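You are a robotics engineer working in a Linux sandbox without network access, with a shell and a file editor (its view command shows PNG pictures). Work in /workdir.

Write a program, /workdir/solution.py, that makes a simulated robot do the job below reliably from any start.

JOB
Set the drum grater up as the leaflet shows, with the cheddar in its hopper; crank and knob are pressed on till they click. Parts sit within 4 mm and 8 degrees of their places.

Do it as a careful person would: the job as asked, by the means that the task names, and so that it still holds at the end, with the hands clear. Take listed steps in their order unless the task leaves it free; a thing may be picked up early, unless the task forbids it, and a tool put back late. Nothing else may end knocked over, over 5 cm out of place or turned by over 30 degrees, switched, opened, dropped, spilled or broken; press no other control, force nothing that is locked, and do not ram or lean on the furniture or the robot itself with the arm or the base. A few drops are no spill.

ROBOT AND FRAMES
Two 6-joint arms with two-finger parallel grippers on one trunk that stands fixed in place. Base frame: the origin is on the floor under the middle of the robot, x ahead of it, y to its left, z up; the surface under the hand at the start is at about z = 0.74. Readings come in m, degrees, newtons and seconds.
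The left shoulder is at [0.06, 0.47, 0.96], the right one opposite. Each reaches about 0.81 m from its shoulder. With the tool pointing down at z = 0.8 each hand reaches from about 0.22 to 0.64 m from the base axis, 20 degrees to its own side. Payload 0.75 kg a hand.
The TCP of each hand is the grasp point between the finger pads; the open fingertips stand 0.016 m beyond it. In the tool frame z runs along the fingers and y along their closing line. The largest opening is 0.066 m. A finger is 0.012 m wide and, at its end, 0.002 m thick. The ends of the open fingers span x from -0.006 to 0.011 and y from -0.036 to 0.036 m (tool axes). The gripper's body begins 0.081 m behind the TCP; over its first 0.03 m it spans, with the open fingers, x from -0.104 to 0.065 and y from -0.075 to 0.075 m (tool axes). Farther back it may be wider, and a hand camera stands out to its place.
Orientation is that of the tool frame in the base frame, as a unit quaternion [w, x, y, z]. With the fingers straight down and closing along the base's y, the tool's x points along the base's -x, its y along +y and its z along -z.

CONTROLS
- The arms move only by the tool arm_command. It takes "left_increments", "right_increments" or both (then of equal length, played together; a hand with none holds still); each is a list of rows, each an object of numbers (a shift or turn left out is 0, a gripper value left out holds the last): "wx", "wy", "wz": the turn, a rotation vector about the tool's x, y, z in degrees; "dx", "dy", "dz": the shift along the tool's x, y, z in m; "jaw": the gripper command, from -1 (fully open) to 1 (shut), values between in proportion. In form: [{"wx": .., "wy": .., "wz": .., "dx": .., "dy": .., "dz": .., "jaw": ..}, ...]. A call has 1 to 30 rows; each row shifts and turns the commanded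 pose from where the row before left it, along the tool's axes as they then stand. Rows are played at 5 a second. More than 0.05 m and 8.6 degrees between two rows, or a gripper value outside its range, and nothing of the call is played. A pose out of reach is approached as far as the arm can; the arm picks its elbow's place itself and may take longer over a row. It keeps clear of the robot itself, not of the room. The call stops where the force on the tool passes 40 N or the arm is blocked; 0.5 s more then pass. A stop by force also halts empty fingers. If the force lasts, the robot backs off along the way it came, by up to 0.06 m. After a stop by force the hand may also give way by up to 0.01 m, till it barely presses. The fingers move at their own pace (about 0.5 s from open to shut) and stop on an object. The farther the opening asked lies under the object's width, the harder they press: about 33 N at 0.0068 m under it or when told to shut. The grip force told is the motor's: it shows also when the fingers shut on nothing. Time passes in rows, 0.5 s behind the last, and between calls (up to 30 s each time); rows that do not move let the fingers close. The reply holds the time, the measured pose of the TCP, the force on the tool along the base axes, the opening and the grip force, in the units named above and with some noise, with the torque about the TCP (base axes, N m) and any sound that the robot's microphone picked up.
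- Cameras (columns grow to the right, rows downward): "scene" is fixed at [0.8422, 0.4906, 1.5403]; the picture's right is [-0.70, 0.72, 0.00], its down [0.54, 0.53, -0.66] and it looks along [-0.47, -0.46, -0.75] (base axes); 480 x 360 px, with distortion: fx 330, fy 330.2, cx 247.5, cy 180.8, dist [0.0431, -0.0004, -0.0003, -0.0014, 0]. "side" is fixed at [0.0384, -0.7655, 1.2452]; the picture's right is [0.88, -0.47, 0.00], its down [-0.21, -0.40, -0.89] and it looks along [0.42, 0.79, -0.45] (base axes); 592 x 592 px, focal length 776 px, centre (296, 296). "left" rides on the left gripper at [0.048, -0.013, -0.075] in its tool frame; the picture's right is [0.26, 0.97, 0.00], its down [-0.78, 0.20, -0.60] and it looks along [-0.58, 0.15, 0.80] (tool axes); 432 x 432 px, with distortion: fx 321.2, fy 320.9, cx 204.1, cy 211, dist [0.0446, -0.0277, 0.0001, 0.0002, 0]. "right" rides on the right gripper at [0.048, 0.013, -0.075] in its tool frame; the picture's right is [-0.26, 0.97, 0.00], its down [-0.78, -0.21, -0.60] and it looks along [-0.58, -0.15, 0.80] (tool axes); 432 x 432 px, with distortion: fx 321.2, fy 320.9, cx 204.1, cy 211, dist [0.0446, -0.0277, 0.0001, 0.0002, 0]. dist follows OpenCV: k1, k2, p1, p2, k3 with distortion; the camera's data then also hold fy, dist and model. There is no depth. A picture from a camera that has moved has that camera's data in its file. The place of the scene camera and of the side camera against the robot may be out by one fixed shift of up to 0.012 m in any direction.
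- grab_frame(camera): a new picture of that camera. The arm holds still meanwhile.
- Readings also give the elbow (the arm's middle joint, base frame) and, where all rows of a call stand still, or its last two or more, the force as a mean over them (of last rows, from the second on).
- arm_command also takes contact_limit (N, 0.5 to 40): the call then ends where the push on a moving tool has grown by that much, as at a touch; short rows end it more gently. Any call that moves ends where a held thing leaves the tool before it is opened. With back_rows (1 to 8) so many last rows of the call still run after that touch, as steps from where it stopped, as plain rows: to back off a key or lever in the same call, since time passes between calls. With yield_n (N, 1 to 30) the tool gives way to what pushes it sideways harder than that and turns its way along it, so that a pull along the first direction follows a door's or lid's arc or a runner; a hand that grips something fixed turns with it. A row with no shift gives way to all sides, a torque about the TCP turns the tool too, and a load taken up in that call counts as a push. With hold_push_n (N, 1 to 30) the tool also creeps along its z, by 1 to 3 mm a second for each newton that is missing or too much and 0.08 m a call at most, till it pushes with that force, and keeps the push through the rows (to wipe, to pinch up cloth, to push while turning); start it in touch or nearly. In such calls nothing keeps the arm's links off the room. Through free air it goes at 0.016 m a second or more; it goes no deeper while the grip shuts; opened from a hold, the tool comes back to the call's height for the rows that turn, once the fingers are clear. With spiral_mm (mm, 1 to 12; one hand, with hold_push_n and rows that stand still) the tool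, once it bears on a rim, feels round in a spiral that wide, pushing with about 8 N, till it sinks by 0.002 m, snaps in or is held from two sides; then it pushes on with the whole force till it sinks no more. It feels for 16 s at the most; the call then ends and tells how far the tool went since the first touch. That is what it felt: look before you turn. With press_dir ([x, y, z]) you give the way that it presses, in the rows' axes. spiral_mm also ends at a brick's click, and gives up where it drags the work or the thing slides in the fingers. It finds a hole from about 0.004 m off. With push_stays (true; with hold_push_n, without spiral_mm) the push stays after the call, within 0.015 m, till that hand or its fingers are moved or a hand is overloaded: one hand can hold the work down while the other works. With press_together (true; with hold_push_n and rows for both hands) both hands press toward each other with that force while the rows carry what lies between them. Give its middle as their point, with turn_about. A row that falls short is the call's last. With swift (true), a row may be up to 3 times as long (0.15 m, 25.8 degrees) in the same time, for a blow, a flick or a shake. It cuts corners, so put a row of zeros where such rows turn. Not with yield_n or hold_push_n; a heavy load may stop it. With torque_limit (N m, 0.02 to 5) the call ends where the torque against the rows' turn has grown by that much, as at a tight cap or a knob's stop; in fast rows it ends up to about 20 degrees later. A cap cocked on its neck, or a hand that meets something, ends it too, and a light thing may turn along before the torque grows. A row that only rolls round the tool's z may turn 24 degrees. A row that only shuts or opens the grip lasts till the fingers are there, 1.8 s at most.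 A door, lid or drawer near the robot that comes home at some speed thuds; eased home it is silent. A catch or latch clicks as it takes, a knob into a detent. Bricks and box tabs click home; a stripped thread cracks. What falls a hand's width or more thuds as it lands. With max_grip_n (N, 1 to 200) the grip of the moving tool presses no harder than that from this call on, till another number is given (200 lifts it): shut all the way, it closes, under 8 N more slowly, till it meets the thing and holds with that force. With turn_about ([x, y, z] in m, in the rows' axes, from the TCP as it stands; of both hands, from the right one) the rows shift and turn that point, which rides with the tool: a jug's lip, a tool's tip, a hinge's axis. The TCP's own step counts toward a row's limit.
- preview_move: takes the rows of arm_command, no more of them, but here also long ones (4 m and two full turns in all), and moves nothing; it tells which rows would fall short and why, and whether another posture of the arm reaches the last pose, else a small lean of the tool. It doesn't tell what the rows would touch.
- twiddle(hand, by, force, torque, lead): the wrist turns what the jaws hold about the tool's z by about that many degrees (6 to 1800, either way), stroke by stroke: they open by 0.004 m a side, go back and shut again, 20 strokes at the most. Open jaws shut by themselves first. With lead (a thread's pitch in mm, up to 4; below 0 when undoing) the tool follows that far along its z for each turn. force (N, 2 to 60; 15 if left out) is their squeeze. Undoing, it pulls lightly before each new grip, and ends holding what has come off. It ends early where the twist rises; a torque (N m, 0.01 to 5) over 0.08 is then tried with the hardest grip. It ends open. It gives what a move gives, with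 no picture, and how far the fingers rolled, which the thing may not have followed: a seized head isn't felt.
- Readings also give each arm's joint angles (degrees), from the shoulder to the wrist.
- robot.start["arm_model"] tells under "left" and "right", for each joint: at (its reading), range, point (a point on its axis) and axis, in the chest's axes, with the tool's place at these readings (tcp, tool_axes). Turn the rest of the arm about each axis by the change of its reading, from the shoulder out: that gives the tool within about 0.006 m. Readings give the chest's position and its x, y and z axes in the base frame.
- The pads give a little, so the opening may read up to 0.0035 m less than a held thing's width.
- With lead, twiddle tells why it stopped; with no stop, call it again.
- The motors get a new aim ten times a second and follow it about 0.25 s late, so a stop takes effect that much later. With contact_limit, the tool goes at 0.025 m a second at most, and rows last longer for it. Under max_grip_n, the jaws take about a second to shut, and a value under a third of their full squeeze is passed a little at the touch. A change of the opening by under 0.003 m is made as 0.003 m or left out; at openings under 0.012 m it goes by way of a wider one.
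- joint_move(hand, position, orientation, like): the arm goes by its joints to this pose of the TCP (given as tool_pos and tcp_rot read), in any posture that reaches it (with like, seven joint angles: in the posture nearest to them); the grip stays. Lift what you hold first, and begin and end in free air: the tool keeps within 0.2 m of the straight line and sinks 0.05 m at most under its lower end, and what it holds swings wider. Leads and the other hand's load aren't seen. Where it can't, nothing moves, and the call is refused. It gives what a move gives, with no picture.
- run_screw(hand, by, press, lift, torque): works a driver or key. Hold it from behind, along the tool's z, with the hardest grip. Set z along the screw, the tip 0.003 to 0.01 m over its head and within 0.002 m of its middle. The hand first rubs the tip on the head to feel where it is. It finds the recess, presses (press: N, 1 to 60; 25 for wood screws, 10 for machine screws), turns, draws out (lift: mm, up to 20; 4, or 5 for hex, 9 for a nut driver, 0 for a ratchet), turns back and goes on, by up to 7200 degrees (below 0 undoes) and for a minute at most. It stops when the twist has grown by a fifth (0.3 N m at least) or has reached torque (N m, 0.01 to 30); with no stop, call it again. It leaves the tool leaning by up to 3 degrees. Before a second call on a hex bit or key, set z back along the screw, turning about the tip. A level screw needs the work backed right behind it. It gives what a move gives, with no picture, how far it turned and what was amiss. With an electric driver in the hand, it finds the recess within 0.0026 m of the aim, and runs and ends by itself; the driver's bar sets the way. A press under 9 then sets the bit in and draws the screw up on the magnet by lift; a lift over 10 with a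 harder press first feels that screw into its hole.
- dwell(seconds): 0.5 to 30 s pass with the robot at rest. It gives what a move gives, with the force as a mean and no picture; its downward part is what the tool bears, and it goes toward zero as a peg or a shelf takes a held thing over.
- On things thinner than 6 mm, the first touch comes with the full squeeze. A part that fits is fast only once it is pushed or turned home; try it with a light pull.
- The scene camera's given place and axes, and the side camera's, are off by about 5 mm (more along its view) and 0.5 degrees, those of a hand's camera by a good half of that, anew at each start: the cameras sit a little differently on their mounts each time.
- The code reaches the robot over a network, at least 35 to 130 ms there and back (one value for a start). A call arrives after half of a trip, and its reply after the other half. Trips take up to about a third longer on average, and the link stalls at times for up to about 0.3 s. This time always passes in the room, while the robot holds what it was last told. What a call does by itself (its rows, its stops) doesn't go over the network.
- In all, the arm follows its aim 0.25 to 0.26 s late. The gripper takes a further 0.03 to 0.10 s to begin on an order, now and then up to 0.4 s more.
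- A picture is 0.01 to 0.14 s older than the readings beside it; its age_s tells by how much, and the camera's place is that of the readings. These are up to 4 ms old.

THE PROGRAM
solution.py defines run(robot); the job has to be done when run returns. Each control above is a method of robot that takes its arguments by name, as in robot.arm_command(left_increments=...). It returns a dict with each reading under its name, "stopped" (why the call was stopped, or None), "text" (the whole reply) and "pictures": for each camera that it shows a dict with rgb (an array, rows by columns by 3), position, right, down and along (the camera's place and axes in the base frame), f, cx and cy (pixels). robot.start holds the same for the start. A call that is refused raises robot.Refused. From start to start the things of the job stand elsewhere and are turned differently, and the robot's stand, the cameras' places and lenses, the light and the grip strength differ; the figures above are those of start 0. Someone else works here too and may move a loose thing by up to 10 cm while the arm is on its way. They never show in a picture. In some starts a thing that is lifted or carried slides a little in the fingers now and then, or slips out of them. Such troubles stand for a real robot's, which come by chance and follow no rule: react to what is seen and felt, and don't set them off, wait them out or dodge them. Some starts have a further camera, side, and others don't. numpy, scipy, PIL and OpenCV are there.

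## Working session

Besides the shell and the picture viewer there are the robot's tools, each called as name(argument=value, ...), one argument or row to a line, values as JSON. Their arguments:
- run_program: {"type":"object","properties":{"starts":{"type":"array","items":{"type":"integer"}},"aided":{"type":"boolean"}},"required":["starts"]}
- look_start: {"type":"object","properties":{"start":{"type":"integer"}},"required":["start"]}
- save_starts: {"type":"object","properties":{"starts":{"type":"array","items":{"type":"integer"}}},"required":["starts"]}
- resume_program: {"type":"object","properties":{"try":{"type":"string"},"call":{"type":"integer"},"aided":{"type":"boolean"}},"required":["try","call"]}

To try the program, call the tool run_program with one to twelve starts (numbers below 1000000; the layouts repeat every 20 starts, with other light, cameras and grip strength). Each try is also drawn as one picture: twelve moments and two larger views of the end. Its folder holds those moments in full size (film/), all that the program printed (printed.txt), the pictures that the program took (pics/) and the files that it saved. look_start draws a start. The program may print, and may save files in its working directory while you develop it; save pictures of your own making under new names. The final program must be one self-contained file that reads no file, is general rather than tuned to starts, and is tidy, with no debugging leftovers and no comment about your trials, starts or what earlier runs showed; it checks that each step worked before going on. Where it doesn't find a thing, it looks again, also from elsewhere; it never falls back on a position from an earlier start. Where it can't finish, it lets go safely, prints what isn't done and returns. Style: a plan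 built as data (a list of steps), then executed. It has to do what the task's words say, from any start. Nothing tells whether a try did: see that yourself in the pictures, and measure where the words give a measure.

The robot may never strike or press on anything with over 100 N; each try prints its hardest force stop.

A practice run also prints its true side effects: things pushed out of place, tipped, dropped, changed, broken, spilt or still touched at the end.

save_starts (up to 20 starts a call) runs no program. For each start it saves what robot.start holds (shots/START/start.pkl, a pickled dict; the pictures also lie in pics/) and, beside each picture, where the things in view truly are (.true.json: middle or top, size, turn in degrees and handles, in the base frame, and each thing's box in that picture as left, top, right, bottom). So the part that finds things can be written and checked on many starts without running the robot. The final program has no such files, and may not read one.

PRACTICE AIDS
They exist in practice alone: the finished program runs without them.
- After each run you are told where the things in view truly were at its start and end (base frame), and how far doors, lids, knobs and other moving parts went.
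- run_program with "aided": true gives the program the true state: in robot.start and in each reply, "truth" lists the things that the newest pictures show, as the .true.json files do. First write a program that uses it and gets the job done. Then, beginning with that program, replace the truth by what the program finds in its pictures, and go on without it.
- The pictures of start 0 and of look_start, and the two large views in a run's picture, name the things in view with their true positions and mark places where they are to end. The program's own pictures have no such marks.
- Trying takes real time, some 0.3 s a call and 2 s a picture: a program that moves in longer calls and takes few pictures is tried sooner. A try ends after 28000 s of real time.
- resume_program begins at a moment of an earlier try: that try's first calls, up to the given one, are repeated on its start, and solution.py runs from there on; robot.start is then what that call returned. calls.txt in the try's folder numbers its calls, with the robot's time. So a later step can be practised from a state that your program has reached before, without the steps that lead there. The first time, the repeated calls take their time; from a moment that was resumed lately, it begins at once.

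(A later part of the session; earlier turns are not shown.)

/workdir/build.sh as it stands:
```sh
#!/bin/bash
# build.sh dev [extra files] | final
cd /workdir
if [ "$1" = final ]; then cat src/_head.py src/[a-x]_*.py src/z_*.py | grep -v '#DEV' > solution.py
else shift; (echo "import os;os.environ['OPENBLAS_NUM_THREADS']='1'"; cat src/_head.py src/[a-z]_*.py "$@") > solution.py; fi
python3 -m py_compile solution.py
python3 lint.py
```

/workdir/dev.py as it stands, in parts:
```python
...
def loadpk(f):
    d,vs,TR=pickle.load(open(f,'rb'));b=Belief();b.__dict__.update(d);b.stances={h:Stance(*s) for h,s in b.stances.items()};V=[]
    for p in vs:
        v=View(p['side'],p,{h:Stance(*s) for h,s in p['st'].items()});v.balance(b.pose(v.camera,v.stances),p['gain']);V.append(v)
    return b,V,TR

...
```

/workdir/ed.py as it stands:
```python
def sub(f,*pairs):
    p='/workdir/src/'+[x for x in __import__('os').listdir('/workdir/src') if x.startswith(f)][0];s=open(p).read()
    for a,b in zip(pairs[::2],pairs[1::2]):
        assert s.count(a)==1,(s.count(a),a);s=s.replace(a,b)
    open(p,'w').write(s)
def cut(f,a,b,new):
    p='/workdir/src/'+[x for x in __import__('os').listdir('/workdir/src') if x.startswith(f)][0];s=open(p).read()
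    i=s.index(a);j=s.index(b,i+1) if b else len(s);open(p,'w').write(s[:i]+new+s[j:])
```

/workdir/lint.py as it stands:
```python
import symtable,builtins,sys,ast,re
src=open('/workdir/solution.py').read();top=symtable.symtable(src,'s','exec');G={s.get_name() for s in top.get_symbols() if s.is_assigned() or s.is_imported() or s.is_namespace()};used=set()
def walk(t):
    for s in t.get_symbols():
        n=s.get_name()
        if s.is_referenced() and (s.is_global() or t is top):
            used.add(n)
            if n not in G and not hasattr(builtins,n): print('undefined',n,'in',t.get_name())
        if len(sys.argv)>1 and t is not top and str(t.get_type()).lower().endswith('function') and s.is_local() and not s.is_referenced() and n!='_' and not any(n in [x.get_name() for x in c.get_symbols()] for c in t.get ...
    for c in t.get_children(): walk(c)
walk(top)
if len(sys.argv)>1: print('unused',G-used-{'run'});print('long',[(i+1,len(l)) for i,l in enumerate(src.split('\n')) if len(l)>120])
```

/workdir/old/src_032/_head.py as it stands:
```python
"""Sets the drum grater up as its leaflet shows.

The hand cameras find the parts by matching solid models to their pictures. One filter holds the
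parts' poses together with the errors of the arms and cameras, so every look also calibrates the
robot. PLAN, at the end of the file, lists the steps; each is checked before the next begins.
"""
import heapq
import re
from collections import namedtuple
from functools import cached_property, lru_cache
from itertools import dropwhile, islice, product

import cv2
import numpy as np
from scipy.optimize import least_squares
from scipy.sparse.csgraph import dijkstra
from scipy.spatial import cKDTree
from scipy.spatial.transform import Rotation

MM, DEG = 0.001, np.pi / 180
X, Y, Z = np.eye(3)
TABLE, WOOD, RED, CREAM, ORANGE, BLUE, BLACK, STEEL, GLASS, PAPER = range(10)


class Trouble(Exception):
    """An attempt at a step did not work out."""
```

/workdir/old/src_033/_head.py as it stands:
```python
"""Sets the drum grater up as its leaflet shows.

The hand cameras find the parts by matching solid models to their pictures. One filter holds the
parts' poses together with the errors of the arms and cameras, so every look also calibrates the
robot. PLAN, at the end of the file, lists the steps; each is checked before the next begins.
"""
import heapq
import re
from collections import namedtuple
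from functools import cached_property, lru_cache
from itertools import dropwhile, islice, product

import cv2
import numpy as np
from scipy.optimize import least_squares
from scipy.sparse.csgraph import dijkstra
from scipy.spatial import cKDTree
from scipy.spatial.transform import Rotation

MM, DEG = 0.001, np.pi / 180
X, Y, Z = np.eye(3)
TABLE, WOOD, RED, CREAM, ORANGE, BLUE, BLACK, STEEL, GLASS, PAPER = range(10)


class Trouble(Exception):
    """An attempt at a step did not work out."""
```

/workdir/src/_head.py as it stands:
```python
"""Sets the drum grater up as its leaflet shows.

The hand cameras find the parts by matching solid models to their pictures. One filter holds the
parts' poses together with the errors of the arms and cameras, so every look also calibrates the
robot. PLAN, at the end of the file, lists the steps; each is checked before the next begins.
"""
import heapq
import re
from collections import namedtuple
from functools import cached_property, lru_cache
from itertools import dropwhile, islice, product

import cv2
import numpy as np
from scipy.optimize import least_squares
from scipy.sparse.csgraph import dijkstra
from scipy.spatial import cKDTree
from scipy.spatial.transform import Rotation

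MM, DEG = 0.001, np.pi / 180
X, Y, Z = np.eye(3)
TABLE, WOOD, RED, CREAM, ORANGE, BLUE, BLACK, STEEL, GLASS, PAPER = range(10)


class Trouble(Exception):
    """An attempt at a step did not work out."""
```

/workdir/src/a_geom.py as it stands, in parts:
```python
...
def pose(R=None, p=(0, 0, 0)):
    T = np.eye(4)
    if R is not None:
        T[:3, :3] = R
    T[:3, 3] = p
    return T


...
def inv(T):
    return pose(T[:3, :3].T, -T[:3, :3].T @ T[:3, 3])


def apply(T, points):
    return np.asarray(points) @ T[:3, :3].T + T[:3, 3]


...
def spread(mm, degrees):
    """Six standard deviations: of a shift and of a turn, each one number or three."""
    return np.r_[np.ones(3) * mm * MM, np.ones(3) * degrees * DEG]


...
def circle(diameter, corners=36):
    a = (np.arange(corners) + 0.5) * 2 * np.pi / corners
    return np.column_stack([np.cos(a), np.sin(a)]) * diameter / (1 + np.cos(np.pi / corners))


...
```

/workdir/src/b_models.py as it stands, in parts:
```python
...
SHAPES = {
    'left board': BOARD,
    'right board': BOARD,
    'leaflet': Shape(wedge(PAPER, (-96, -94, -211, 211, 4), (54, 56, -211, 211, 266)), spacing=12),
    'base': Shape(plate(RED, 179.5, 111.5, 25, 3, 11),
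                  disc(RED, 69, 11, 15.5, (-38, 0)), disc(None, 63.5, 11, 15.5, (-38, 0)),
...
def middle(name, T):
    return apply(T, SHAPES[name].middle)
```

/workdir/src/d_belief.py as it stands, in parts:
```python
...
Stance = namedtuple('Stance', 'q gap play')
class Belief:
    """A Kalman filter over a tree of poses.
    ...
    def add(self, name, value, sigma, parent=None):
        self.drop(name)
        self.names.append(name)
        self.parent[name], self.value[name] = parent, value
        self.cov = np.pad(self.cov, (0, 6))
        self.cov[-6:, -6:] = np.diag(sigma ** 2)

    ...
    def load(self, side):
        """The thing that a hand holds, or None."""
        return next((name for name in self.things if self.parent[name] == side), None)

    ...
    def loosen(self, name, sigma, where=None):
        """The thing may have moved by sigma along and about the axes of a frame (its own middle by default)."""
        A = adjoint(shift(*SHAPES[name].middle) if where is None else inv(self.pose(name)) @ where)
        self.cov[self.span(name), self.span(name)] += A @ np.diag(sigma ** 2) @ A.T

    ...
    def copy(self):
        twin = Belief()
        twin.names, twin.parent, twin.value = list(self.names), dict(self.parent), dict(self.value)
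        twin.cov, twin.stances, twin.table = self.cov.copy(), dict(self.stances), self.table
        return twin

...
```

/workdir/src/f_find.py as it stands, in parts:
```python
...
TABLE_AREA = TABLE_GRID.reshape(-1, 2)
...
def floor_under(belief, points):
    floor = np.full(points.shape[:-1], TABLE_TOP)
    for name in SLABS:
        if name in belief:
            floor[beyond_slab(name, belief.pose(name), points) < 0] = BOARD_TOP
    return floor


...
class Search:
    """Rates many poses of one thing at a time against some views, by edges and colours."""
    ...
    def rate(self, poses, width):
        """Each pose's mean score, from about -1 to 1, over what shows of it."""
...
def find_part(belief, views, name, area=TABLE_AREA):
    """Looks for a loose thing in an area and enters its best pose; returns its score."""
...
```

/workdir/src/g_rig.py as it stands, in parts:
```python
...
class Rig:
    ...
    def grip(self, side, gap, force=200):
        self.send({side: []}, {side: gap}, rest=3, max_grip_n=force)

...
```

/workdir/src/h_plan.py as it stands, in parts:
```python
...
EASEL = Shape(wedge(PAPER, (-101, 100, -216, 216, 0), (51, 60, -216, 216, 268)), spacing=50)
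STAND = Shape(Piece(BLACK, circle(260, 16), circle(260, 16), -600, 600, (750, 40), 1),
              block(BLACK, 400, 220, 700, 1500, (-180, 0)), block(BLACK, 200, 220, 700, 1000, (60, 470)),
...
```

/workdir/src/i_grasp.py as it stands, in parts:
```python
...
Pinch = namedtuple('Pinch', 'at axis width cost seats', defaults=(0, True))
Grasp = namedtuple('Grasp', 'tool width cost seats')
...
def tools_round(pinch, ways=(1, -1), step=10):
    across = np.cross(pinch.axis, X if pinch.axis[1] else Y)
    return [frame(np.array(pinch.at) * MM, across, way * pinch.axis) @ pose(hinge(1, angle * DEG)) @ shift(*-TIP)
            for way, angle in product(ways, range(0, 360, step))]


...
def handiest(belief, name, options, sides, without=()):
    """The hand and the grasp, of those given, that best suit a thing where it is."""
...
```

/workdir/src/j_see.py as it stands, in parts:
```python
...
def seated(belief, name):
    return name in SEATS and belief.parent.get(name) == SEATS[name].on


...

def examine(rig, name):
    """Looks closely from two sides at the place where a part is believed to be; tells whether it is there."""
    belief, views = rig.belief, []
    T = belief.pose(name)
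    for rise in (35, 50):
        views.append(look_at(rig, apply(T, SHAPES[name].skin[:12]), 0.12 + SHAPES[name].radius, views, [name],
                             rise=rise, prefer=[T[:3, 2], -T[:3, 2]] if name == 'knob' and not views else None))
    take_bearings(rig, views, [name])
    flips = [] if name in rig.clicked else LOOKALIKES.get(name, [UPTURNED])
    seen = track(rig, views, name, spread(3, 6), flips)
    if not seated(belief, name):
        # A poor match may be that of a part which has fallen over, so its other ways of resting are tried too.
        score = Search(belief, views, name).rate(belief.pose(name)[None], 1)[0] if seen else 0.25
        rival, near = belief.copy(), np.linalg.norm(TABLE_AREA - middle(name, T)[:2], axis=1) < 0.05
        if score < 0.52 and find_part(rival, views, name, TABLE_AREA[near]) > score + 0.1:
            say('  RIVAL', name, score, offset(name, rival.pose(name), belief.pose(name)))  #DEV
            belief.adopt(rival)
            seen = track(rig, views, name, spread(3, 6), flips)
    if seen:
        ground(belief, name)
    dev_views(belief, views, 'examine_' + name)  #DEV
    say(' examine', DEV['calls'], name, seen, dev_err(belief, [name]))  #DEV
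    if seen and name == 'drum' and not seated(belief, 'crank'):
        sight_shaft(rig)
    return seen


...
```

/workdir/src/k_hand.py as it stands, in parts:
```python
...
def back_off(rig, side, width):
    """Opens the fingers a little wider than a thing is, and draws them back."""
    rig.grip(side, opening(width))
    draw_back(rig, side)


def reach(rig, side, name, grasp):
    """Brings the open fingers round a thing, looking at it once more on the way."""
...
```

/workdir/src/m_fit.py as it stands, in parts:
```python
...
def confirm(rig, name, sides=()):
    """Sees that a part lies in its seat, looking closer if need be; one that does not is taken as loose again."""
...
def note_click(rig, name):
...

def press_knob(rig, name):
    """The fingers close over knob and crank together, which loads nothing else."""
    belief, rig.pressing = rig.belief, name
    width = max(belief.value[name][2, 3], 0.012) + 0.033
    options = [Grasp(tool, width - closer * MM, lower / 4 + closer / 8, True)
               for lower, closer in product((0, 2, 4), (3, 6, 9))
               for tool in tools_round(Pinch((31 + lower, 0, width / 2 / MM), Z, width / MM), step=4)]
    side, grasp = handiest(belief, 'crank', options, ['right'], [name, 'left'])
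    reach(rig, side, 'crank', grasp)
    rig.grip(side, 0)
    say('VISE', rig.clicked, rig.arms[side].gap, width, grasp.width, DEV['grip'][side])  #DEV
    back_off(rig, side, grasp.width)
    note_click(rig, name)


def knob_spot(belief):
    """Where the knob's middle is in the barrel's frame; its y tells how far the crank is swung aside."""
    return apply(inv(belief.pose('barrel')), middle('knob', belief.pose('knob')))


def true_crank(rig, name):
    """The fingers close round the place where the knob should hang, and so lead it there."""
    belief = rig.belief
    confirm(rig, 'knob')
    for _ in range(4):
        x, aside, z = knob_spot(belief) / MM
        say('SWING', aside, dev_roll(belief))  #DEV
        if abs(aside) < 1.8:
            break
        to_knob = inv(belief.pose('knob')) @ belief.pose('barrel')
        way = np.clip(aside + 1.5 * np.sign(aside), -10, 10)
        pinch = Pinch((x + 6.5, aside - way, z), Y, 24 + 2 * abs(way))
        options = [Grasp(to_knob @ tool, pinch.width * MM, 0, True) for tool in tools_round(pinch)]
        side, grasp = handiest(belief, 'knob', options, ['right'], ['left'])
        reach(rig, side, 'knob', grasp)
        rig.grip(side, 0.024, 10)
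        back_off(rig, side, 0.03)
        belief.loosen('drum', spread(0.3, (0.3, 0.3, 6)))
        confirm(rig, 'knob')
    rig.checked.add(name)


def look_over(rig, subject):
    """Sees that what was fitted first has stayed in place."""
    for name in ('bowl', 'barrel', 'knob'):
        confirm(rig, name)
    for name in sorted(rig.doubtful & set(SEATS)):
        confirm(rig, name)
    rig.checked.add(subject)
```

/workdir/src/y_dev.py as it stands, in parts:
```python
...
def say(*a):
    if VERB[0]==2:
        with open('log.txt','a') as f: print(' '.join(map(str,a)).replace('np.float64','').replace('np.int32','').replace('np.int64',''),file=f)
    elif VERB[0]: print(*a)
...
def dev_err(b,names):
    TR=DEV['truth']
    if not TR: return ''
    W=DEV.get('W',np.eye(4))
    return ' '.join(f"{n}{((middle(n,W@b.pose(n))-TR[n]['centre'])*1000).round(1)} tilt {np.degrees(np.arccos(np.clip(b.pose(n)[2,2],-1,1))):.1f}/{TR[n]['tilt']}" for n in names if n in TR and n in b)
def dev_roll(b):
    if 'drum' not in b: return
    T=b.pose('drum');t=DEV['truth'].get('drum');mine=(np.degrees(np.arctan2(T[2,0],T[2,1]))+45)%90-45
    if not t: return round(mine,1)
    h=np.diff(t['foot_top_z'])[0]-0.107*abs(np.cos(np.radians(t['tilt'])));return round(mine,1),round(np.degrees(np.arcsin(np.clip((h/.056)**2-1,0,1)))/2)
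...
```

```bash
cd /workdir && sed -n '508,575p' runs/038_start56/log.txt | cut -c1-220; ls runs/038_start56/*.pk | sed -n '/39[0-9]\|4[0-4][0-9]/p'; sed -n '/^class Search/,$p' src/f_find.py
```

```text
plan cheddar [(0), (1)] right [(0.0), (1.95)] tool [ 0.14 -0.48 -0.87] [-0.02  0.53 -0.85] 0.031
== state cheddar call 392 t 823.1 cpu 161 wall 1058
  !! 393 stopped in row 6 (right hand): the held thing left the tool; the commanded pose is now the measured one stopped in row 6 (right hand): the held thing left the tool; the commanded pose is now the measured one
TROUBLE 393 the arm stopped: stopped in row 6 (right hand): the held thing left the tool; the commanded pose is now the measured one 
== state cheddar call 394 t 829.0 cpu 162 wall 1066
  bearings left board:0.84/7 right board:0.97/49 pusher:0.94/2 base:0.82/40 bowl:0.80/19 post:0.85/9 barrel:0.75/25 crank:0.73/27 knob:0.88/45 right:0.95/72 HL 9.00
  track cheddar 0.22/66 rival 0.69 [0.28 0.76] [-0.01 -0.29  0.16  0.9  -1.24 -3.71] [15.77 18.38]
  likeness cheddar 1.42
 examine 398 cheddar True cheddar[-3.3 -2.9 -5.1] tilt 0.7/90
FIT cheddar 231.9 41.2
plan cheddar [(0), (1)] right [(1.53), (1.83)] tool [-0.33  0.36 -0.87] [-0.02  0.51 -0.86] 0.0316
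  bearings right board:0.97/23 base:0.78/12 post:0.96/1 barrel:0.75/36 drum:0.60/2 crank:0.86/36 knob:0.86/21 right:0.86/38 HL 9.00
  track cheddar 0.67/27 rival 0.69 [0.68 0.75] [-0.13  0.    0.13  0.17 -0.   -0.18] [1.61 0.71]
  likeness cheddar 1.4
 observe 400 ['right'] lost [] hopper[0.2 0.1 0.5] tilt 0.8/0 cheddar[-3.5 -3.  -5. ] tilt 0.7/90
   steer [ 1.7   5.51  8.56 -1.44  0.12  0.21]
   steer [ 2.4   5.03  8.49 -1.29  1.24  0.54]
   steer [ 2.58  5.22  8.45 -0.7  -0.14  0.2 ]
   steer [ 2.81  4.8   8.24 -0.47  0.56  0.56]
 gripped cheddar 0.0491 0.0316 3.7
TROUBLE 409 the fingers missed the cheddar 
== state cheddar call 410 t 864.1 cpu 165 wall 1106
  bearings left board:0.81/3 right board:0.97/34 pusher:0.93/6 base:0.79/34 bowl:0.80/15 post:0.86/10 barrel:0.84/15 crank:0.85/19 knob:0.88/25 right:0.96/72 HL 9.00
  track cheddar 0.14/56 rival 0.57 [0.13 0.63] [ 0.12  0.18 -0.11  0.2  -0.05  0.12] [10.09  1.26]
  likeness cheddar 1.2
 examine 414 cheddar True cheddar[ 3.2  2.7 -5. ] tilt 0.5/90
FIT cheddar 227.8 40.5
plan cheddar [(0), (1)] right [(2.53), (2.83)] tool [-0.34  0.36 -0.87] [-0.02  0.51 -0.86] 0.0316
  bearings right board:0.97/22 base:0.71/11 barrel:0.80/27 drum:0.83/2 crank:0.85/37 knob:0.87/22 right:0.84/38 HL 9.00
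  track cheddar 0.70/27 rival 0.71 [0.67 0.71] [-0.1  -0.13  0.17 -0.06  0.09 -0.02] [1.27 0.91]
  likeness cheddar 1.46
 observe 417 ['right'] lost [] hopper[0.2 0.1 0.4] tilt 0.8/0 cheddar[ 3.1  2.6 -4.8] tilt 0.6/90
   steer [ 1.15  3.21 14.43 -1.03  0.08 -0.58]
   steer [ 2.27  4.19 14.14 -1.13  0.23 -0.17]
   steer [ 2.55  4.68 13.43 -0.89  0.41 -0.09]
   steer [ 3.28  5.14 13.16 -0.81  0.53 -0.  ]
 gripped cheddar 0.04 0.0316 7.4
TROUBLE 427 the arm is held up 
== state cheddar call 429 t 909.4 cpu 170 wall 1152
  bearings left board:0.88/8 right board:0.95/39 pusher:0.81/6 base:0.84/40 bowl:0.80/21 post:0.94/7 barrel:0.75/15 crank:0.85/20 knob:0.85/25 right:0.96/72 HL 9.00
  track cheddar 0.30/56 rival 0.37 [0.22 0.37] [-0.3   0.18  0.05 -0.14  0.21  0.19] [4.43 7.55]
  likeness cheddar 0.62
  found cheddar [0.8  0.79 0.69 0.69]
  choose cheddar [0.8 0.8]
  RIVAL cheddar 0.25 ((0.018728904553594015), (4.290127298370275))
  track cheddar 0.85/84 rival 0.80 [0.73 0.77] [-0.02  0.07 -0.25 -0.01  0.05 -0.08] [0.26 0.1 ]
  likeness cheddar 1.76
 examine 433 cheddar True cheddar[ 0.2 -0.6 -0.3] tilt 0.1/0
FIT cheddar 222.2 44.7
plan cheddar [(0), (1)] right [(2.53), (2.79)] tool [-0.36  0.34 -0.87] [-0.02  0.51 -0.86] 0.0316
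  bearings right board:0.96/11 pusher:0.75/24 right:0.92/38 HL 9.00
  track cheddar 0.94/28 rival 0.95 [0.74 1.01] [-0.25 -0.18  0.05  0.03 -0.02  0.11] [1.14 3.17]
  likeness cheddar 1.96
 observe 435 ['right'] lost [] hopper[0.3 0.  0.4] tilt 0.8/0 cheddar[-0.1 -0.8 -0.2] tilt 0.1/0
   steer [ 0.05  0.04 -1.72 -0.07 -0.14 -0.04]
   steer [ 0.93 -0.65  0.23  0.54 -0.89 -0.05]
 gripped cheddar 0.0314 0.0316 4.6
  bearings pusher:0.77/3 right:0.92/26 HL 9.00
  track cheddar 0.89/30 rival 0.90 [0.88 0.97] [-0.47  1.32 -0.41  1.89  0.33 -0.06] [0.76 2.25]
  likeness cheddar 1.86
 observe 441 ['right'] lost [] hopper[0.2 0.  0.4] tilt 0.8/0 cheddar[-0.2 -0.2 -0.3] tilt 1.9/0
plan cheddar [(0), (1)] right [(0.0), (1.84)] tool [-0.37  0.35 -0.86] [-0.04  0.5  -0.86] 0.0314
== state cheddar call 441 t 938.0 cpu 175 wall 1188
  bearings right board:0.96/26 pusher:0.67/20 base:0.88/14 bowl:0.81/35 barrel:0.80/100 drum:0.67/18 crank:0.84/5 knob:0.67/7 hopper:0.55/142 left:0.87/36 right:0.89/27 HL 1.68
  track cheddar 0.88/66 rival 0.86 [0.57 0.59] [-0.23 -1.95  0.61 -2.56  0.58  0.36] [0.05 0.36]
  likeness cheddar 1.83
 observe 445 ['left', 'right'] lost [] hopper[-0.1  0.6  0.5] tilt 0.5/0 cheddar[ 0.4 -1.1  0.2] tilt 1.8/2
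  bearings right board:0.95/22 pusher:0.61/13 base:0.91/12 bowl:0.81/35 barrel:0.80/101 drum:0.70/17 crank:0.86/5 knob:0.73/7 hopper:0.56/132 left:0.89/36 right:0.91/26 HL 1.70
runs/038_start56/392_obs_cheddar.pk
runs/038_start56/398_examine_cheddar.pk
runs/038_start56/400_obs_cheddar.pk
runs/038_start56/414_examine_cheddar.pk
runs/038_start56/417_obs_cheddar.pk
runs/038_start56/433_examine_cheddar.pk
runs/038_start56/435_obs_cheddar.pk
runs/038_start56/441_obs_cheddar.pk
runs/038_start56/445_obs_cheddar.pk
runs/038_start56/448_obs_cheddar.pk
runs/038_start56/state_392.pk
runs/038_start56/state_394.pk
runs/038_start56/state_410.pk
runs/038_start56/state_429.pk
runs/038_start56/state_441.pk
class Search:
    """Rates many poses of one thing at a time against some views, by edges and colours."""

    def __init__(self, belief, views, name):
        self.belief, self.name, self.shape, self.scenes = belief, name, SHAPES[name], []
        for view in views:
            depth, paint = view.render(belief, [name])
            behind = np.where(paint >= 0, view.misfit[paint, np.arange(len(paint))], 2)
            evidence = np.tanh((np.minimum(behind, 10) - view.misfit) / 4).astype(np.float32)
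            paint, ring = paint.reshape(view.size[::-1] // COARSE), np.ones((3, 3))
            plain = sum(cv2.erode(np.uint8(paint == colour), ring) for colour in (TABLE, WOOD)).ravel()
            self.scenes.append((view, inv(belief.pose(view.camera, view.stances)), depth, evidence, plain))

    def rate(self, poses, width):
        """Each pose's mean score, from about -1 to 1, over what shows of it."""
        shape, total, shown = self.shape, np.zeros(len(poses)), np.full(len(poses), 0.25)
        for view, to_camera, depth, evidence, plain in self.scenes:
            T = (to_camera @ poses).astype(np.float32)
            centre = T[:, :3, :3] @ shape.middle.astype(np.float32) + T[:, :3, 3]
            index = np.flatnonzero(view.shows(view.project(centre), -60) & (centre[:, 2] < 0.55 + shape.radius))
            R, t = T[index, :3, :3], T[index, :3, 3:]
            aspect = (np.einsum('nij,ni->nj', R, centre[index]) @ ASPECTS.T).argmin(1)
            edges, skins = shape.aspects

            def place(points):
                points = R @ points.astype(np.float32).transpose(0, 2, 1)[aspect] + t
                return (*view.pixels(*points.transpose(1, 0, 2)), points[:, 2])

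            def look_up(u, v, z):
                i, j = (np.clip(w + 0.5, 0, n - 1).astype(int) for w, n in zip((u, v), view.size.tolist()))
                cell = j // COARSE * (view.size[0] // COARSE) + i // COARSE
                return i, j, cell, (np.abs(i - u) < 1) & (np.abs(j - v) < 1) & (z < depth[cell] + 4 * MM)

            u, v, z = place(shape.edge[edges])
            u2, v2, _ = place(shape.edge[edges] + MM * shape.along[edges])
            way = np.round(np.arctan2(u2 - u, v - v2) * (BINS / np.pi)).astype(int) % BINS
            i, j, cell, seen = look_up(u, v, z)
            seen = seen * (0.4 + 0.6 * plain[cell])
            score, share = (seen * view.ridges(width)[way, j, i]).mean(1) / 120, seen.mean(1)
            _, _, cell, seen = look_up(*place(shape.skin[skins]))
            score += 0.4 * share * (seen * evidence[shape.skin_paint[skins][aspect], cell]).sum(1) / (seen.sum(1) + 2)
            weight = 0.4 / np.maximum(centre[index, 2], 0.12)
            total[index] += weight * score
            shown[index] += weight * share
        return total / shown

    def settled(self, R, xy):
        """Poses of the thing turned by R, its middle over xy, lowered till it touches what is under it."""
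        hull = np.vstack([self.shape.corners[::1 + len(self.shape.corners) // 80],
                          self.shape.edge[::1 + len(self.shape.edge) // 60]]) - self.shape.middle
        points = hull @ R.transpose(0, 2, 1)
        points[..., :2] += xy[:, None]
        floor = floor_under(self.belief, points)
        return stacked(R, np.c_[xy, (floor - points[..., 2]).max(1)] - R @ self.shape.middle)

    def spots(self, area, count):
        """The places in an area where colours and unexplained edges speak most for the thing."""
        total, shown = np.zeros(len(area)), np.full(len(area), 0.5)
        points = np.c_[area, floor_under(self.belief, area) + 0.5 * self.shape.radius]
        paints, counts = np.unique(self.shape.skin_paint, return_counts=True)
        for view, to_camera, depth, evidence, plain in self.scenes:
            columns, rows = view.size // COARSE
            busy = cv2.resize(view.ridges(3).max(0).astype(np.float32) / 120, (columns, rows)).ravel() * plain
            image = busy + 0.7 * counts / counts.sum() @ evidence[paints]
            image = cv2.GaussianBlur(np.maximum(image, 0).reshape(rows, columns), (0, 0), 3)
            local = apply(to_camera, points)
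            uv = view.project(local)
            index = np.flatnonzero(view.shows(uv) & (local[:, 2] < 0.65))
            cell = (uv[index] // COARSE).astype(int) @ (1, columns)
            seen = local[index, 2] < depth[cell] + 0.01
            total[index] += seen * np.sqrt(image.ravel()[cell])
            shown[index] += seen
        promise = total / shown
        self.promise = promise.copy()  #DEV
        for _ in range(count):
            if promise.max() > 0.65 * np.max(total / shown):
                spot = area[promise.argmax()]
                promise[np.linalg.norm(area - spot, axis=1) < 0.025] = 0
                yield spot

    def resting(self, spot):
        """The best pose, with its score, for each way in which the thing may rest or lean near a spot."""
        for rest, lean in product(RESTS[self.name], (0, 0.25)):
            def poses(x):
                R = Rotation.from_rotvec(x[:, 3:] @ np.eye(3)[:2]) * Rotation.from_rotvec(x[:, 2:3] * Z)
                return self.settled(R.as_matrix() @ rest, x[:, :2])

            x = RANDOM.normal(size=(1000, 5)) * (8 * MM, 8 * MM, 9, lean, lean) + (*spot, 0, 0, 0)
            stride = np.array([4 * MM, 4 * MM, 8 * MM / self.shape.radius, lean / 2, lean / 2])
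            for keep, width in ((20, 3), (12, 3), (8, 3), (4, 3), (3, 1), (2, 1)):
                x = x[np.argsort(-self.rate(poses(x), width))[:keep]]
                x = np.vstack([x, np.repeat(x, 240 // keep, 0) + RANDOM.normal(size=(240, 5)) * stride])
                stride *= 0.7
            scores = self.rate(poses(x), 1)
            yield scores.max() - 0.1 * lean, poses(x)[scores.argmax()]

    def near(self, T, cov):
        """The best pose within a covariance (of twists at the thing's middle) round T, with its score."""
        values, axes = np.linalg.eigh(cov)
        root, centre = adjoint(pose(T[:3, :3])) @ axes * np.sqrt(np.maximum(values, 0)), middle(self.name, T)

        def poses(x):
            d = x @ root.T
            R = Rotation.from_rotvec(d[:, 3:]).as_matrix() @ T[:3, :3]
            return stacked(R, centre + d[:, :3] - R @ self.shape.middle)

        x, stride = RANDOM.normal(size=(2500, 6)) * RANDOM.uniform(0, 1.5, (2500, 1)), 0.4
        for keep, width in ((40, 3), (20, 3), (10, 3), (5, 1), (2, 1), (1, 1)):
            scores = self.rate(poses(x), width) - 0.004 * (x ** 2).sum(1)
            x = x[np.argsort(-scores)[:keep]]
            x = np.vstack([x, np.repeat(x, 600 // keep, 0) + RANDOM.normal(size=(600, 6)) * stride])
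            stride *= 0.6
        return scores.max(), poses(x[:1])[0]


def find_leaflet(belief, views):
    """Finds the leaflet, which faces the robot from behind the work."""
    search = Search(belief, views, 'leaflet')
    x, y, yaw = np.mgrid[0.56:0.82:0.01, -0.3:0.4:0.015, -0.36:0.37:0.06].reshape(3, -1)
    poses = stacked(Rotation.from_rotvec(yaw[:, None] * Z).as_matrix(), np.c_[x, y, np.full(len(x), TABLE_TOP)])
    sigma = spread((8, 8, 0.1), (0.02, 0.02, 2))
    found = [search.near(T, np.diag(sigma ** 2)) for T in poses[np.argsort(-search.rate(poses, 3))[:8]]]
    choose(belief, views, 'leaflet', [max(found, key=lambda pair: pair[0])[1]], sigma)


def find_part(belief, views, name, area=TABLE_AREA):
    """Looks for a loose thing in an area and enters its best pose; returns its score."""
    belief.drop(name)
    search = Search(belief, views, name)
    found = []
    for spot in search.spots(area[belief.over_table(area, 0.01)], 6):
        found = sorted([*found, *search.resting(spot)], key=lambda pair: -pair[0])
        if found[0][0] > 0.62:
            break
    if not found:
        return 0
    found = sorted([*found, *search.resting(middle(name, found[0][1])[:2])], key=lambda pair: -pair[0])
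    say('  found', name, np.array([f[0] for f in found[:4]]))  #DEV
    poses = []
    for score, T in found[:5]:
        if score > found[0][0] - 0.1:
            flips = [] if name in ('bowl', 'cheddar') else [rot(2 if name == 'barrel' else 0, 180)]
            poses += [T] + [T @ about(SHAPES[name].middle, R) for R in flips]
    choose(belief, views, name, poses, spread(3, 4), bonuses=0.5 * search.rate(np.array(poses), 3))
    return search.rate(belief.pose(name)[None], 1)[0]


def ground(belief, name):
    """Ties a thing to the level surface under it, if it is seen to rest flat on it."""
    T, shape = belief.pose(name), SHAPES[name]
    up = max((rest[2] @ twin[:3, :3] for rest in RESTS[name] for twin in twins(name, 1)), key=lambda v: v @ T[2, :3])
    centre = middle(name, T)
    level = about(centre, cv2.Rodrigues(np.cross(T[:3, :3] @ up, Z))[0]) @ T
    level[2, 3] += floor_under(belief, centre[None])[0] - apply(level, shape.corners)[:, 2].min()
    if abs(middle(name, level)[2] - centre[2]) < 2.5 * MM and apart(level, T)[1] < 4:
        exact = abs(up[2]) > 0.99 or name in ('cheddar', 'post', 'hopper')
        belief.tie(name, level, shift(*centre), spread((99, 99, 0.2), (0.2, 0.2, 99)) * (1 if exact else 3))
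```

```bash
cd /workdir && grep -n "bowl" runs/038_start55/log.txt | grep -v "bearings\|likeness\|track" | cut -c1-200 | head -50; for d in runs/03[1278]_*; do grep -h "short bowl 0 " $d/log.txt | tail -1 | cut -c1-100; done
```

```text
3:  found bowl [0.84 0.83 0.81 0.77]
4:  choose bowl [0.77 0.76 0.77 0.77]
21:survey set() bowl[0.7 1.1 0.1] tilt 0.6/0 cheddar[ 0.4 -0.9  0.2] tilt 0.4/0 drum[ 0.   1.8 -0. ] tilt 91.4/91 crank[-0.5  0.3  0.1] tilt 88.9/90 barrel[-0.2  0.9 -0.2] tilt 0.3/0 pusher[ 0.2 -1.5 
49:== state bowl call 47 t 114.1 cpu 44 wall 228
53: examine 51 bowl True bowl[0.1 0.1 0.1] tilt 0.1/0
54:FIT bowl 405.1 0.2
55:plan bowl [(0), (1)] left [(1.5), (1.5)] tool [ 0.12 -0.02 -0.99] [ 0.08 -0.09 -0.99] 0.0035
59: observe 53 ['left'] lost [] base[-0.2 -0.4  1.6] tilt 0.0/0 bowl[0.2 0.2 0.2] tilt 0.2/0
61: gripped bowl 0.0021 0.0035 32.8
65: observe 58 ['left'] lost [] base[-0.2 -0.4  1.6] tilt 0.0/0 bowl[-0.2  1.5  1.7] tilt 0.3/1
66:plan bowl [(0), (1)] left [(0.0), (1.5)] tool [ 0.12 -0.02 -0.99] [ 0.07 -0.09 -0.99] 0.0021
67:== state bowl call 58 t 136.4 cpu 46 wall 248
71: observe 62 ['left', 'right'] lost [] base[-0.6 -1.1  1.6] tilt 0.0/0 bowl[-1.3 -1.9  2.1] tilt 1.9/1
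72:TROUBLE 62 the bowl has shifted in the fingers 
73:== state bowl call 63 t 148.8 cpu 47 wall 263
74:plan bowl [(0), (1)] left [(0.0), (1.5)] tool [ 0.07 -0.09 -0.99] [ 0.08 -0.11 -0.99] 0.0021
75:== state bowl call 63 t 148.8 cpu 47 wall 263
79: observe 67 ['left', 'right'] lost [] base[-0.6 -1.1  1.6] tilt 0.0/0 bowl[-1.5 -2.1  1.6] tilt 0.3/0
83: observe 70 ['left', 'right'] lost [] base[-0.5 -0.6  1.6] tilt 0.0/0 bowl[-1.4 -2.2  2.3] tilt 0.3/0
88:   short bowl 0.004 [-0.03  1.55 -1.97] [-6.   6.9  5.7]
89:   advance bowl 0.002 [-1.3   1.26  2.16  0.29  0.11 -0.05] [ 0.3 -4.8 17.2]
90:   short bowl 0 [-1.3   1.26  2.16] [ 0.3 -4.8 17.2]
91:   advance bowl 0.005 [-1.36  1.37  2.17 -0.05  0.17 -0.14] [-2.3  2.2 19.3]
92:   short bowl 0 [-1.36  1.37  2.17] [-2.3  2.2 19.3]
93:   advance bowl 0.008 [-1.92  1.57  2.17  0.01  0.38 -0.16] [-2.1  1.1 22.9]
94:   short bowl 0 [-1.92  1.57  2.17] [-2.1  1.1 22.9]
95:MISS bowl 1
99: observe 79 ['left', 'right'] lost [] base[-0.3 -0.7  1.6] tilt 0.0/0 bowl[-1.9 -2.1  2.5] tilt 0.3/0
103:   short bowl 0.004 [-0.2   1.44 -1.71] [-9.4  9.5  4. ]
104:MISS bowl 1
108: observe 84 ['left', 'right'] lost [] base[-0.3 -0.8  1.6] tilt 0.0/0 bowl[-1.7 -2.1  1.8] tilt 0.3/1
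113:   short bowl 0.004 [-1.04 -0.65  1.56] [-5.8  9.1  8.6]
114:MISS bowl 1
118: observe 90 ['left', 'right'] lost [] base[-0.2 -0.7  1.6] tilt 0.0/0 bowl[-1.7 -2.4  2.1] tilt 0.3/0
123:   short bowl 0.004 [ 0.34  1.61 -1.89] [-9.1 11.1  3.9]
124:   advance bowl 0.002 [-1.22  1.16  2.31  0.19  0.16 -0.13] [ 1.6 -6.  15.7]
125:   short bowl 0 [-1.22  1.16  2.31] [ 1.6 -6.  15.7]
126:   advance bowl 0.005 [-1.78  1.44  2.71 -0.04  0.56 -0.16] [-3.7  2.1 19.2]
127:   short bowl 0 [-1.78  1.44  2.71] [-3.7  2.1 19.2]
128:   advance bowl 0.008 [-1.67  1.8   2.71  0.01  0.57 -0.32] [-8.1  8.2 18.5]
129:   short bowl 0 [-1.67  1.8   2.71] [-8.1  8.2 18.5]
130:MISS bowl 1
134: observe 99 ['left', 'right'] lost [] base[-0.1 -0.8  1.6] tilt 0.0/0 bowl[-1.8 -2.2  2.8] tilt 0.4/0
139:   short bowl 0.004 [-1.5   0.08  0.54] [-11.7  12.9   6.9]
140:MISS bowl 1
144: observe 105 ['left', 'right'] lost [] base[-0.1 -0.9  1.6] tilt 0.0/0 bowl[-1.4 -2.5  2.6] tilt 0.2/0
148:   short bowl 0.004 [-0.61 -0.43  1.7 ] [-6.6  9.2  7.7]
149:MISS bowl 1
153: observe 110 ['left', 'right'] lost [] base[-0.1 -0.9  1.6] tilt 0.0/0 bowl[-1.2 -2.1  2.7] tilt 0.1/0
158:   short bowl 0.004 [-0.61  1.51 -1.36] [-3.6  4.2  7.3]
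   short bowl 0 [-0.15 -0.05  0.46] [ 5.9 -5.1 -0.8]
   short bowl 0 [-0.35 -1.44  0.41] [ 3.7 -3.1 11.5]
   short bowl 0 [-0.79  0.43 -0.27] [ 2.1 -3.9 14.2]
   short bowl 0 [-0.66 -0.48 -0.03] [ 3.9 -3.5 10.8]
   short bowl 0 [-0.8   0.12 -0.19] [ 0.  -2.3 19.2]
   short bowl 0 [-0.77  0.65  0.07] [ 1.6 -5.  11.2]
   short bowl 0 [-1.22  1.02  0.43] [ 1.8 -6.4 13.2]
   short bowl 0 [-0.27  0.56  1.16] [ 5.1 -8.1 12.6]
   short bowl 0 [-1.05 -0.2   0.84] [ 5.7 -9.1  2.5]
   short bowl 0 [-0.55  0.12  0.89] [ 4.2 -3.3 13.8]
   short bowl 0 [-0.66 -0.82  0.14] [ 6.5 -8.   5.5]
   short bowl 0 [-0.48  0.    0.46] [  7.  -10.    2.5]
   short bowl 0 [-0.45 -0.35  1.03] [-1.1 -2.1 16.8]
   short bowl 0 [-0.25  0.82  0.15] [ 3.6 -2.1 13.3]
   short bowl 0 [-0.48 -0.09 -0.56] [ 3.5 -6.3 12.8]
   short bowl 0 [ 0.05 -0.41  0.69] [-0.5 -1.3 11.7]
   short bowl 0 [-0.5  -0.02  0.5 ] [-0.9  2.3 12.8]
   short bowl 0 [-0.9   0.39 -0.65] [ 4.6 -4.2 11. ]
   short bowl 0 [-0.95 -0.77 -0.01] [ 3.6 -7.5 10.3]
   short bowl 0 [-0.19  1.5   0.27] [ 3.6 -6.8 14.1]
   short bowl 0 [ 0.22  0.02 -0.55] [ 2.9 -5.3 13.2]
   short bowl 0 [-1.65  2.04  1.46] [-0.9 -1.5 15.9]
   short bowl 0 [-0.1  -0.43  0.12] [ 6.7 -5.9 12.6]
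   short bowl 0 [-1.15 -0.31  0.14] [ 2.6 -6.4  5.3]
   short bowl 0 [ 0.37 -0.14  1.19] [-8.6  6.7 12.5]
   short bowl 0 [-0.52 -0.81  0.62] [ 3.2 -6.8 16.4]
   short bowl 0 [-0.6  -0.03 -0.22] [ 6.9 -8.7  1.6]
   short bowl 0 [ 0.28 -0.29  0.41] [ 0.8 -3.2 16.7]
   short bowl 0 [-0.16 -0.38  0.17] [ 5.6 -0.3 16.7]
   short bowl 0 [-0.5   0.33  0.4 ] [ 5.5 -2.7 12.5]
   short bowl 0 [-0.39 -0.52  0.64] [ 0.3 -2.9 14.8]
   short bowl 0 [-0.29 -0.51 -0.72] [ 5.8 -3.1 11.5]
```

```bash
cd /workdir && cp -r src old/src_038 && cat > e.py <<'E'
from ed import *
sub('h_', "circle(260, 16), circle(260, 16)", "circle(284, 16), circle(284, 16)")
sub('j_', """def examine(rig, name):""", '''def sunken(belief, name):
    """Whether a part is believed to reach into the surface under it."""
    lowest = min(apply(belief.pose(name), SHAPES[name].corners), key=lambda corner: corner[2])
    return floor_under(belief, lowest[None])[0] - lowest[2] > 4 * MM


def examine(rig, name):''',
"""        score = Search(belief, views, name).rate(belief.pose(name)[None], 1)[0] if seen else 0.25
""", """        sound = seen and not sunken(belief, name)
        score = Search(belief, views, name).rate(belief.pose(name)[None], 1)[0] if sound else 0.25
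""")
cut('m_', "def press_knob(rig, name):", "def look_over", '''def knob_spot(belief):
    """Where the knob's middle is in the barrel's frame; its y tells how far the crank is swung aside."""
    return apply(inv(belief.pose('barrel')), middle('knob', belief.pose('knob')))


def lead_knob(rig):
    """The fingers close round the place where the knob should hang, and so lead it there."""
    belief = rig.belief
    x, aside, z = knob_spot(belief) / MM
    to_knob = inv(belief.pose('knob')) @ belief.pose('barrel')
    way = np.clip(aside + 1.5 * np.sign(aside), -10, 10)
    pinch = Pinch((x + 6.5, aside - way, z), Y, 24 + 2 * abs(way))
    options = [Grasp(to_knob @ tool, pinch.width * MM, 0, True) for tool in tools_round(pinch)]
    side, grasp = handiest(belief, 'knob', options, ['right'], ['left'])
    reach(rig, side, 'knob', grasp)
    rig.grip(side, 0.024, 10)
    back_off(rig, side, 0.03)
    belief.loosen('drum', spread(0.3, (0.3, 0.3, 6)))


def press_knob(rig, name):
    """The fingers close over knob and crank together, which loads nothing else; the crank must hang about down."""
    belief, rig.pressing = rig.belief, name
    say('PRESWING', knob_spot(belief)[1] / MM)  #DEV
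    if knob_spot(belief)[1] > 9 * MM:
        lead_knob(rig)
        examine(rig, name)
    say('PRESWING', knob_spot(belief)[1] / MM)  #DEV
    width = max(belief.value[name][2, 3], 0.012) + 0.033
    options = [Grasp(tool, width - closer * MM, lower / 4 + closer / 8, True)
               for lower, closer in product((0, 2, 4), (3, 6, 9))
               for tool in tools_round(Pinch((31 + lower, 0, width / 2 / MM), Z, width / MM), step=4)]
    side, grasp = handiest(belief, 'crank', options, ['right'], [name, 'left'])
    reach(rig, side, 'crank', grasp)
    rig.grip(side, 0)
    say('VISE', rig.clicked, rig.arms[side].gap, width, grasp.width, DEV['grip'][side])  #DEV
    back_off(rig, side, grasp.width)
    note_click(rig, name)


def true_crank(rig, name):
    confirm(rig, 'knob')
    for _ in range(4):
        say('SWING', knob_spot(rig.belief)[1] / MM, dev_roll(rig.belief))  #DEV
        if abs(knob_spot(rig.belief)[1]) < 1.8 * MM:
            break
        lead_knob(rig)
        confirm(rig, 'knob')
    rig.checked.add(name)


''')
E
python3 e.py; cat > t50.py <<'E'
from dev import *
for n in (398,414,433):
    b,V,TR=loadpk(f'runs/038_start56/{n}_examine_cheddar.pk');name='cheddar';DEV['truth']=TR;DEV['W']=b.W
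    print(n,sunken(b,name),dev_err(b,[name]))
    rival,near=b.copy(),np.linalg.norm(TABLE_AREA-middle(name,b.pose(name))[:2],axis=1)<0.05
    print(find_part(rival,V,name,TABLE_AREA[near]),dev_err(rival,[name]))
n=0
for f in glob.glob('runs/03[0-8]_start*/*_examine_*.pk'):
    d,vs,TR=pickle.load(open(f,'rb'));b=Belief();b.__dict__.update(d);b.stances={h:Stance(*s) for h,s in b.stances.items()};name=f.split('_')[-1][:-3];n+=1
    if name in b and not seated(b,name) and sunken(b,name): DEV['truth']=TR;DEV['W']=b.W;print(f,dev_err(b,[name]))
print(n)
E
python3 t50.py; grep "== state knob\|VISE" runs/038_start58/log.txt runs/037_start50/log.txt
```

```text
398 True cheddar[-3.3 -2.9 -5.1] tilt 0.7/90
  found cheddar [0.96 0.94 0.92 0.88]
  choose cheddar [0.87 0.87 0.87 0.87]
0.9543175329631091 cheddar[ 0.   0.4 -0.1] tilt 90.1/90
414 True cheddar[ 3.2  2.7 -5. ] tilt 0.5/90
  found cheddar [0.88 0.88 0.82 0.8 ]
  choose cheddar [0.85 0.85 0.85 0.85]
0.8418794123505242 cheddar[-0.1 -0.2 -0.2] tilt 90.0/90
433 False cheddar[ 0.2 -0.6 -0.3] tilt 0.1/0
  found cheddar [0.9  0.88 0.82 0.81]
  choose cheddar [0.85 0.84 0.84 0.84]
0.8756418173626446 cheddar[ 0.2 -0.6 -0.3] tilt 0.3/0
runs/038_start56/398_examine_cheddar.pk cheddar[-3.3 -2.9 -5.1] tilt 0.7/90
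runs/038_start56/414_examine_cheddar.pk cheddar[ 3.2  2.7 -5. ] tilt 0.5/90
653
runs/038_start58/log.txt:== state knob call 269 t 546.3 cpu 104 wall 743
runs/038_start58/log.txt:== state knob call 280 t 571.1 cpu 111 wall 771
runs/038_start58/log.txt:== state knob call 299 t 599.8 cpu 117 wall 810
runs/038_start58/log.txt:VISE {'crank', 'knob'} 0.0421 0.04647596274722463 0.03747596274722463 28.9
runs/037_start50/log.txt:== state knob call 283 t 563.2 cpu 117 wall 702
runs/037_start50/log.txt:== state knob call 294 t 587.5 cpu 123 wall 728
runs/037_start50/log.txt:== state knob call 319 t 627.2 cpu 130 wall 783
runs/037_start50/log.txt:VISE {'crank', 'knob'} 0.0421 0.047684891961263146 0.04468489196126314 30.6
```

```bash
cd /workdir && ./build.sh dev && sed -i 's/if knob_spot(belief)\[1\] > 9 \* MM/if knob_spot(belief)[1] > 5 * MM/' solution.py && echo /workdir/runs/038_start58/state_299.pk > resume.txt; ls -d runs/038_start58*; tail -3 runs/038_start58/calls.txt | cut -c1-200
```

```text
runs/038_start58
448 933.1 s arm_command
449 938.3 s arm_command
450 938.3 s grab_frame
```

resume_program(
  try="038_start58",
  call=299,
  aided=true,
)

```text
start 58: the program ran to its end; ended at 907 s after 133 calls; force stops 0; side effects: none; picture: runs/039_start58/film.png
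truly, at the start (base frame, m): grater base middle [0.442, 0.078, 0.757], turned -88.0 degrees; grater post middle [0.41, -0.292, 0.791], turned -146.0 degrees; grater barrel middle [0.499, 0.291, 0.798], turned -115.0 degrees; grating drum middle [0.329, 0.452, 0.779], turned 89.0 degrees; grater hopper middle [0.39, -0.152, 0.778], turned 93.0 degrees; cheddar block middle [0.51, -0.166, 0.773], turned -120.0 degrees; grater pusher middle [0.584, -0.249, 0.761], turned 82.0 degrees; small blue bowl middle [0.474, 0.491, 0.775], turned -137.0 degrees; grater crank middle [0.346, -0.077, 0.764], turned 0.0 degrees; grater knob middle [0.333, -0.159, 0.764], turned 0.0 degrees; prep board middle [0.399, -0.167, 0.746], turned -90.0 degrees; prep board middle [0.386, 0.403, 0.75], turned -91.0 degrees; grater leaflet middle [0.674, 0.105, 0.873], turned -90.0 degrees
truly, at the end (base frame, m): grater base middle [0.388, 0.086, 0.757], turned -98.0 degrees; grater post middle [0.382, 0.046, 0.791], turned 82.0 degrees; grater barrel middle [0.382, 0.042, 0.86], turned -98.0 degrees; grating drum middle [0.382, 0.042, 0.863], turned 157.0 degrees; grater hopper middle [0.382, 0.046, 0.922], turned -8.0 degrees; cheddar block middle [0.384, 0.044, 0.909], turned -8.0 degrees; grater pusher middle [0.382, 0.047, 0.96], turned 172.0 degrees; small blue bowl middle [0.394, 0.123, 0.775], turned -35.0 degrees; grater crank middle [0.374, -0.013, 0.832], turned 165.0 degrees; grater knob middle [0.372, -0.024, 0.801], turned -8.0 degrees; prep board middle [0.386, 0.403, 0.75], turned -91.0 degrees
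The grater is set up.
```

```bash
cd /workdir && grep -n "SWING\|VISE\|TROUBLE\|handiest\|SCORE\|examine.*knob" runs/039_start58/log.txt | cut -c1-250; sed -n '1,60p' runs/038_start58/log.txt | grep -n "stroke\|drag\|slab\|== state" | cut -c1-200
```

```text
2:PRESWING 7.5636710669368385
3:handiest knob ((5.178732330788518e-05), 'right') [ 0.02  0.17 -0.99]
12: examine 311 knob True knob[-0.3 -0.1 -0.4] tilt 93.6/95
13:PRESWING -0.3305003915920479
14:handiest crank ((1.5503359653798854), 'right') [ 0.86 -0.12 -0.5 ]
19:VISE {'knob', 'crank'} 0.0421 0.04641008686845473 0.043410086868454725 29.1
26: examine 324 knob True knob[-0.  -0.2  0.3] tilt 90.0/90
28:SWING 0.07073925731915232 ((0.0), 0)
169: examine 428 knob True knob[0.4 0.3 0.6] tilt 90.0/90
172:SCORE base -98.0 bowl 1,1,0 | post 0,-0,0 y0 | barrel 0,0,0 y0 | drum -0,0,-1 | crank 1,-0,-1 | knob -0,-1,-1 | hopper 0,-0,0 y0 | cheddar 2,2,0 y0 | pusher -1,-1,-0 y0 roll ((0.2), 1) {'knob', 'crank'}
1:== state table call 0 t 0 cpu 1 wall 0
22:== state base call 23 t 46.3 cpu 49 wall 197
23:stroke left 4 4 [ 0.01 -0.17 -0.98] [-58.78   3.04   0.     0.     0.    -8.58]
31:   drag [-58.79   3.02   0.     0.    -0.    -8.54] [ 0.01  0.   -0.  ] [-0.04  0.04  0.01  0.11  0.06 -0.01] [ 0.95 -0.49 -0.23  0.04  0.48 -0.04] [ 8.  -8.1  1.9]
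32:   drag [-57.06   2.22   0.     0.     0.    -8.2 ] [0.29 0.79 0.83] [ 0.71 -0.49  1.02  0.28  0.8  -0.67] [-31.14  28.77   8.61  -5.9   -4.9   -1.52] [ 22.6 -19.7   0. ]
33:   drag [-49.5   -0.59   0.     0.     0.    -6.15] [0.28 0.71 1.02] [ 1.03 -0.63  1.31  0.38  0.45  0.1 ] [-43.07  36.63   8.61  -8.15  -8.32  -0.93] [ 26.3 -19.9  -0.1]
34:   drag [-41.39  -2.76   0.     0.     0.    -4.63] [0.07 0.74 1.2 ] [ 1.3  -0.6   1.28  0.41  0.37  0.5 ] [-42.21  32.56   8.05  -7.23  -8.35  -0.49] [ 25.8 -19.7  -0.1]
35:   drag [-33.83  -3.85   0.     0.     0.    -3.76] [0.06 0.83 1.62] [ 1.48 -0.56  1.18  0.67  0.64  0.2 ] [-36.96  26.85   8.99  -6.01  -6.11  -0.86] [ 25.3 -17.8  -0.1]
36:   drag [-25.87  -4.42  -0.     0.     0.    -2.18] [-0.12  0.65  1.73] [ 1.64 -0.72  1.54  0.79  0.13  0.64] [-49.64  38.81   8.15  -9.64  -9.93  -0.62] [ 25.3 -16.8  -0.4]
37:   drag [-18.55  -5.06   0.     0.     0.    -1.5 ] [0.   0.87 1.92] [ 1.96 -0.6   1.26  0.59  0.41  0.89] [-41.66  25.98   8.71  -5.73  -7.98  -0.1 ] [ 24.5 -15.8   0.6]
38:   drag [-12.05  -4.82   0.     0.     0.    -0.65] [0.15 0.88 2.16] [ 2.24 -0.61  1.23  0.65  0.4   1.17] [-42.17  23.35   8.98  -5.06  -8.12   0.19] [ 25.7 -14.6   0. ]
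39:   drag [-4.54 -2.92  0.    0.    0.    0.05] [0.15 0.75 2.37] [ 2.3  -0.56  1.12  0.8   0.3   1.35] [-39.96  20.47   7.93  -4.73  -7.64   0.36] [ 24.3 -11.    0.1]
43: slab base[-0.2 -0.2  1.6] tilt 0.0/0
44:== state bowl call 42 t 106.2 cpu 50 wall 238
```

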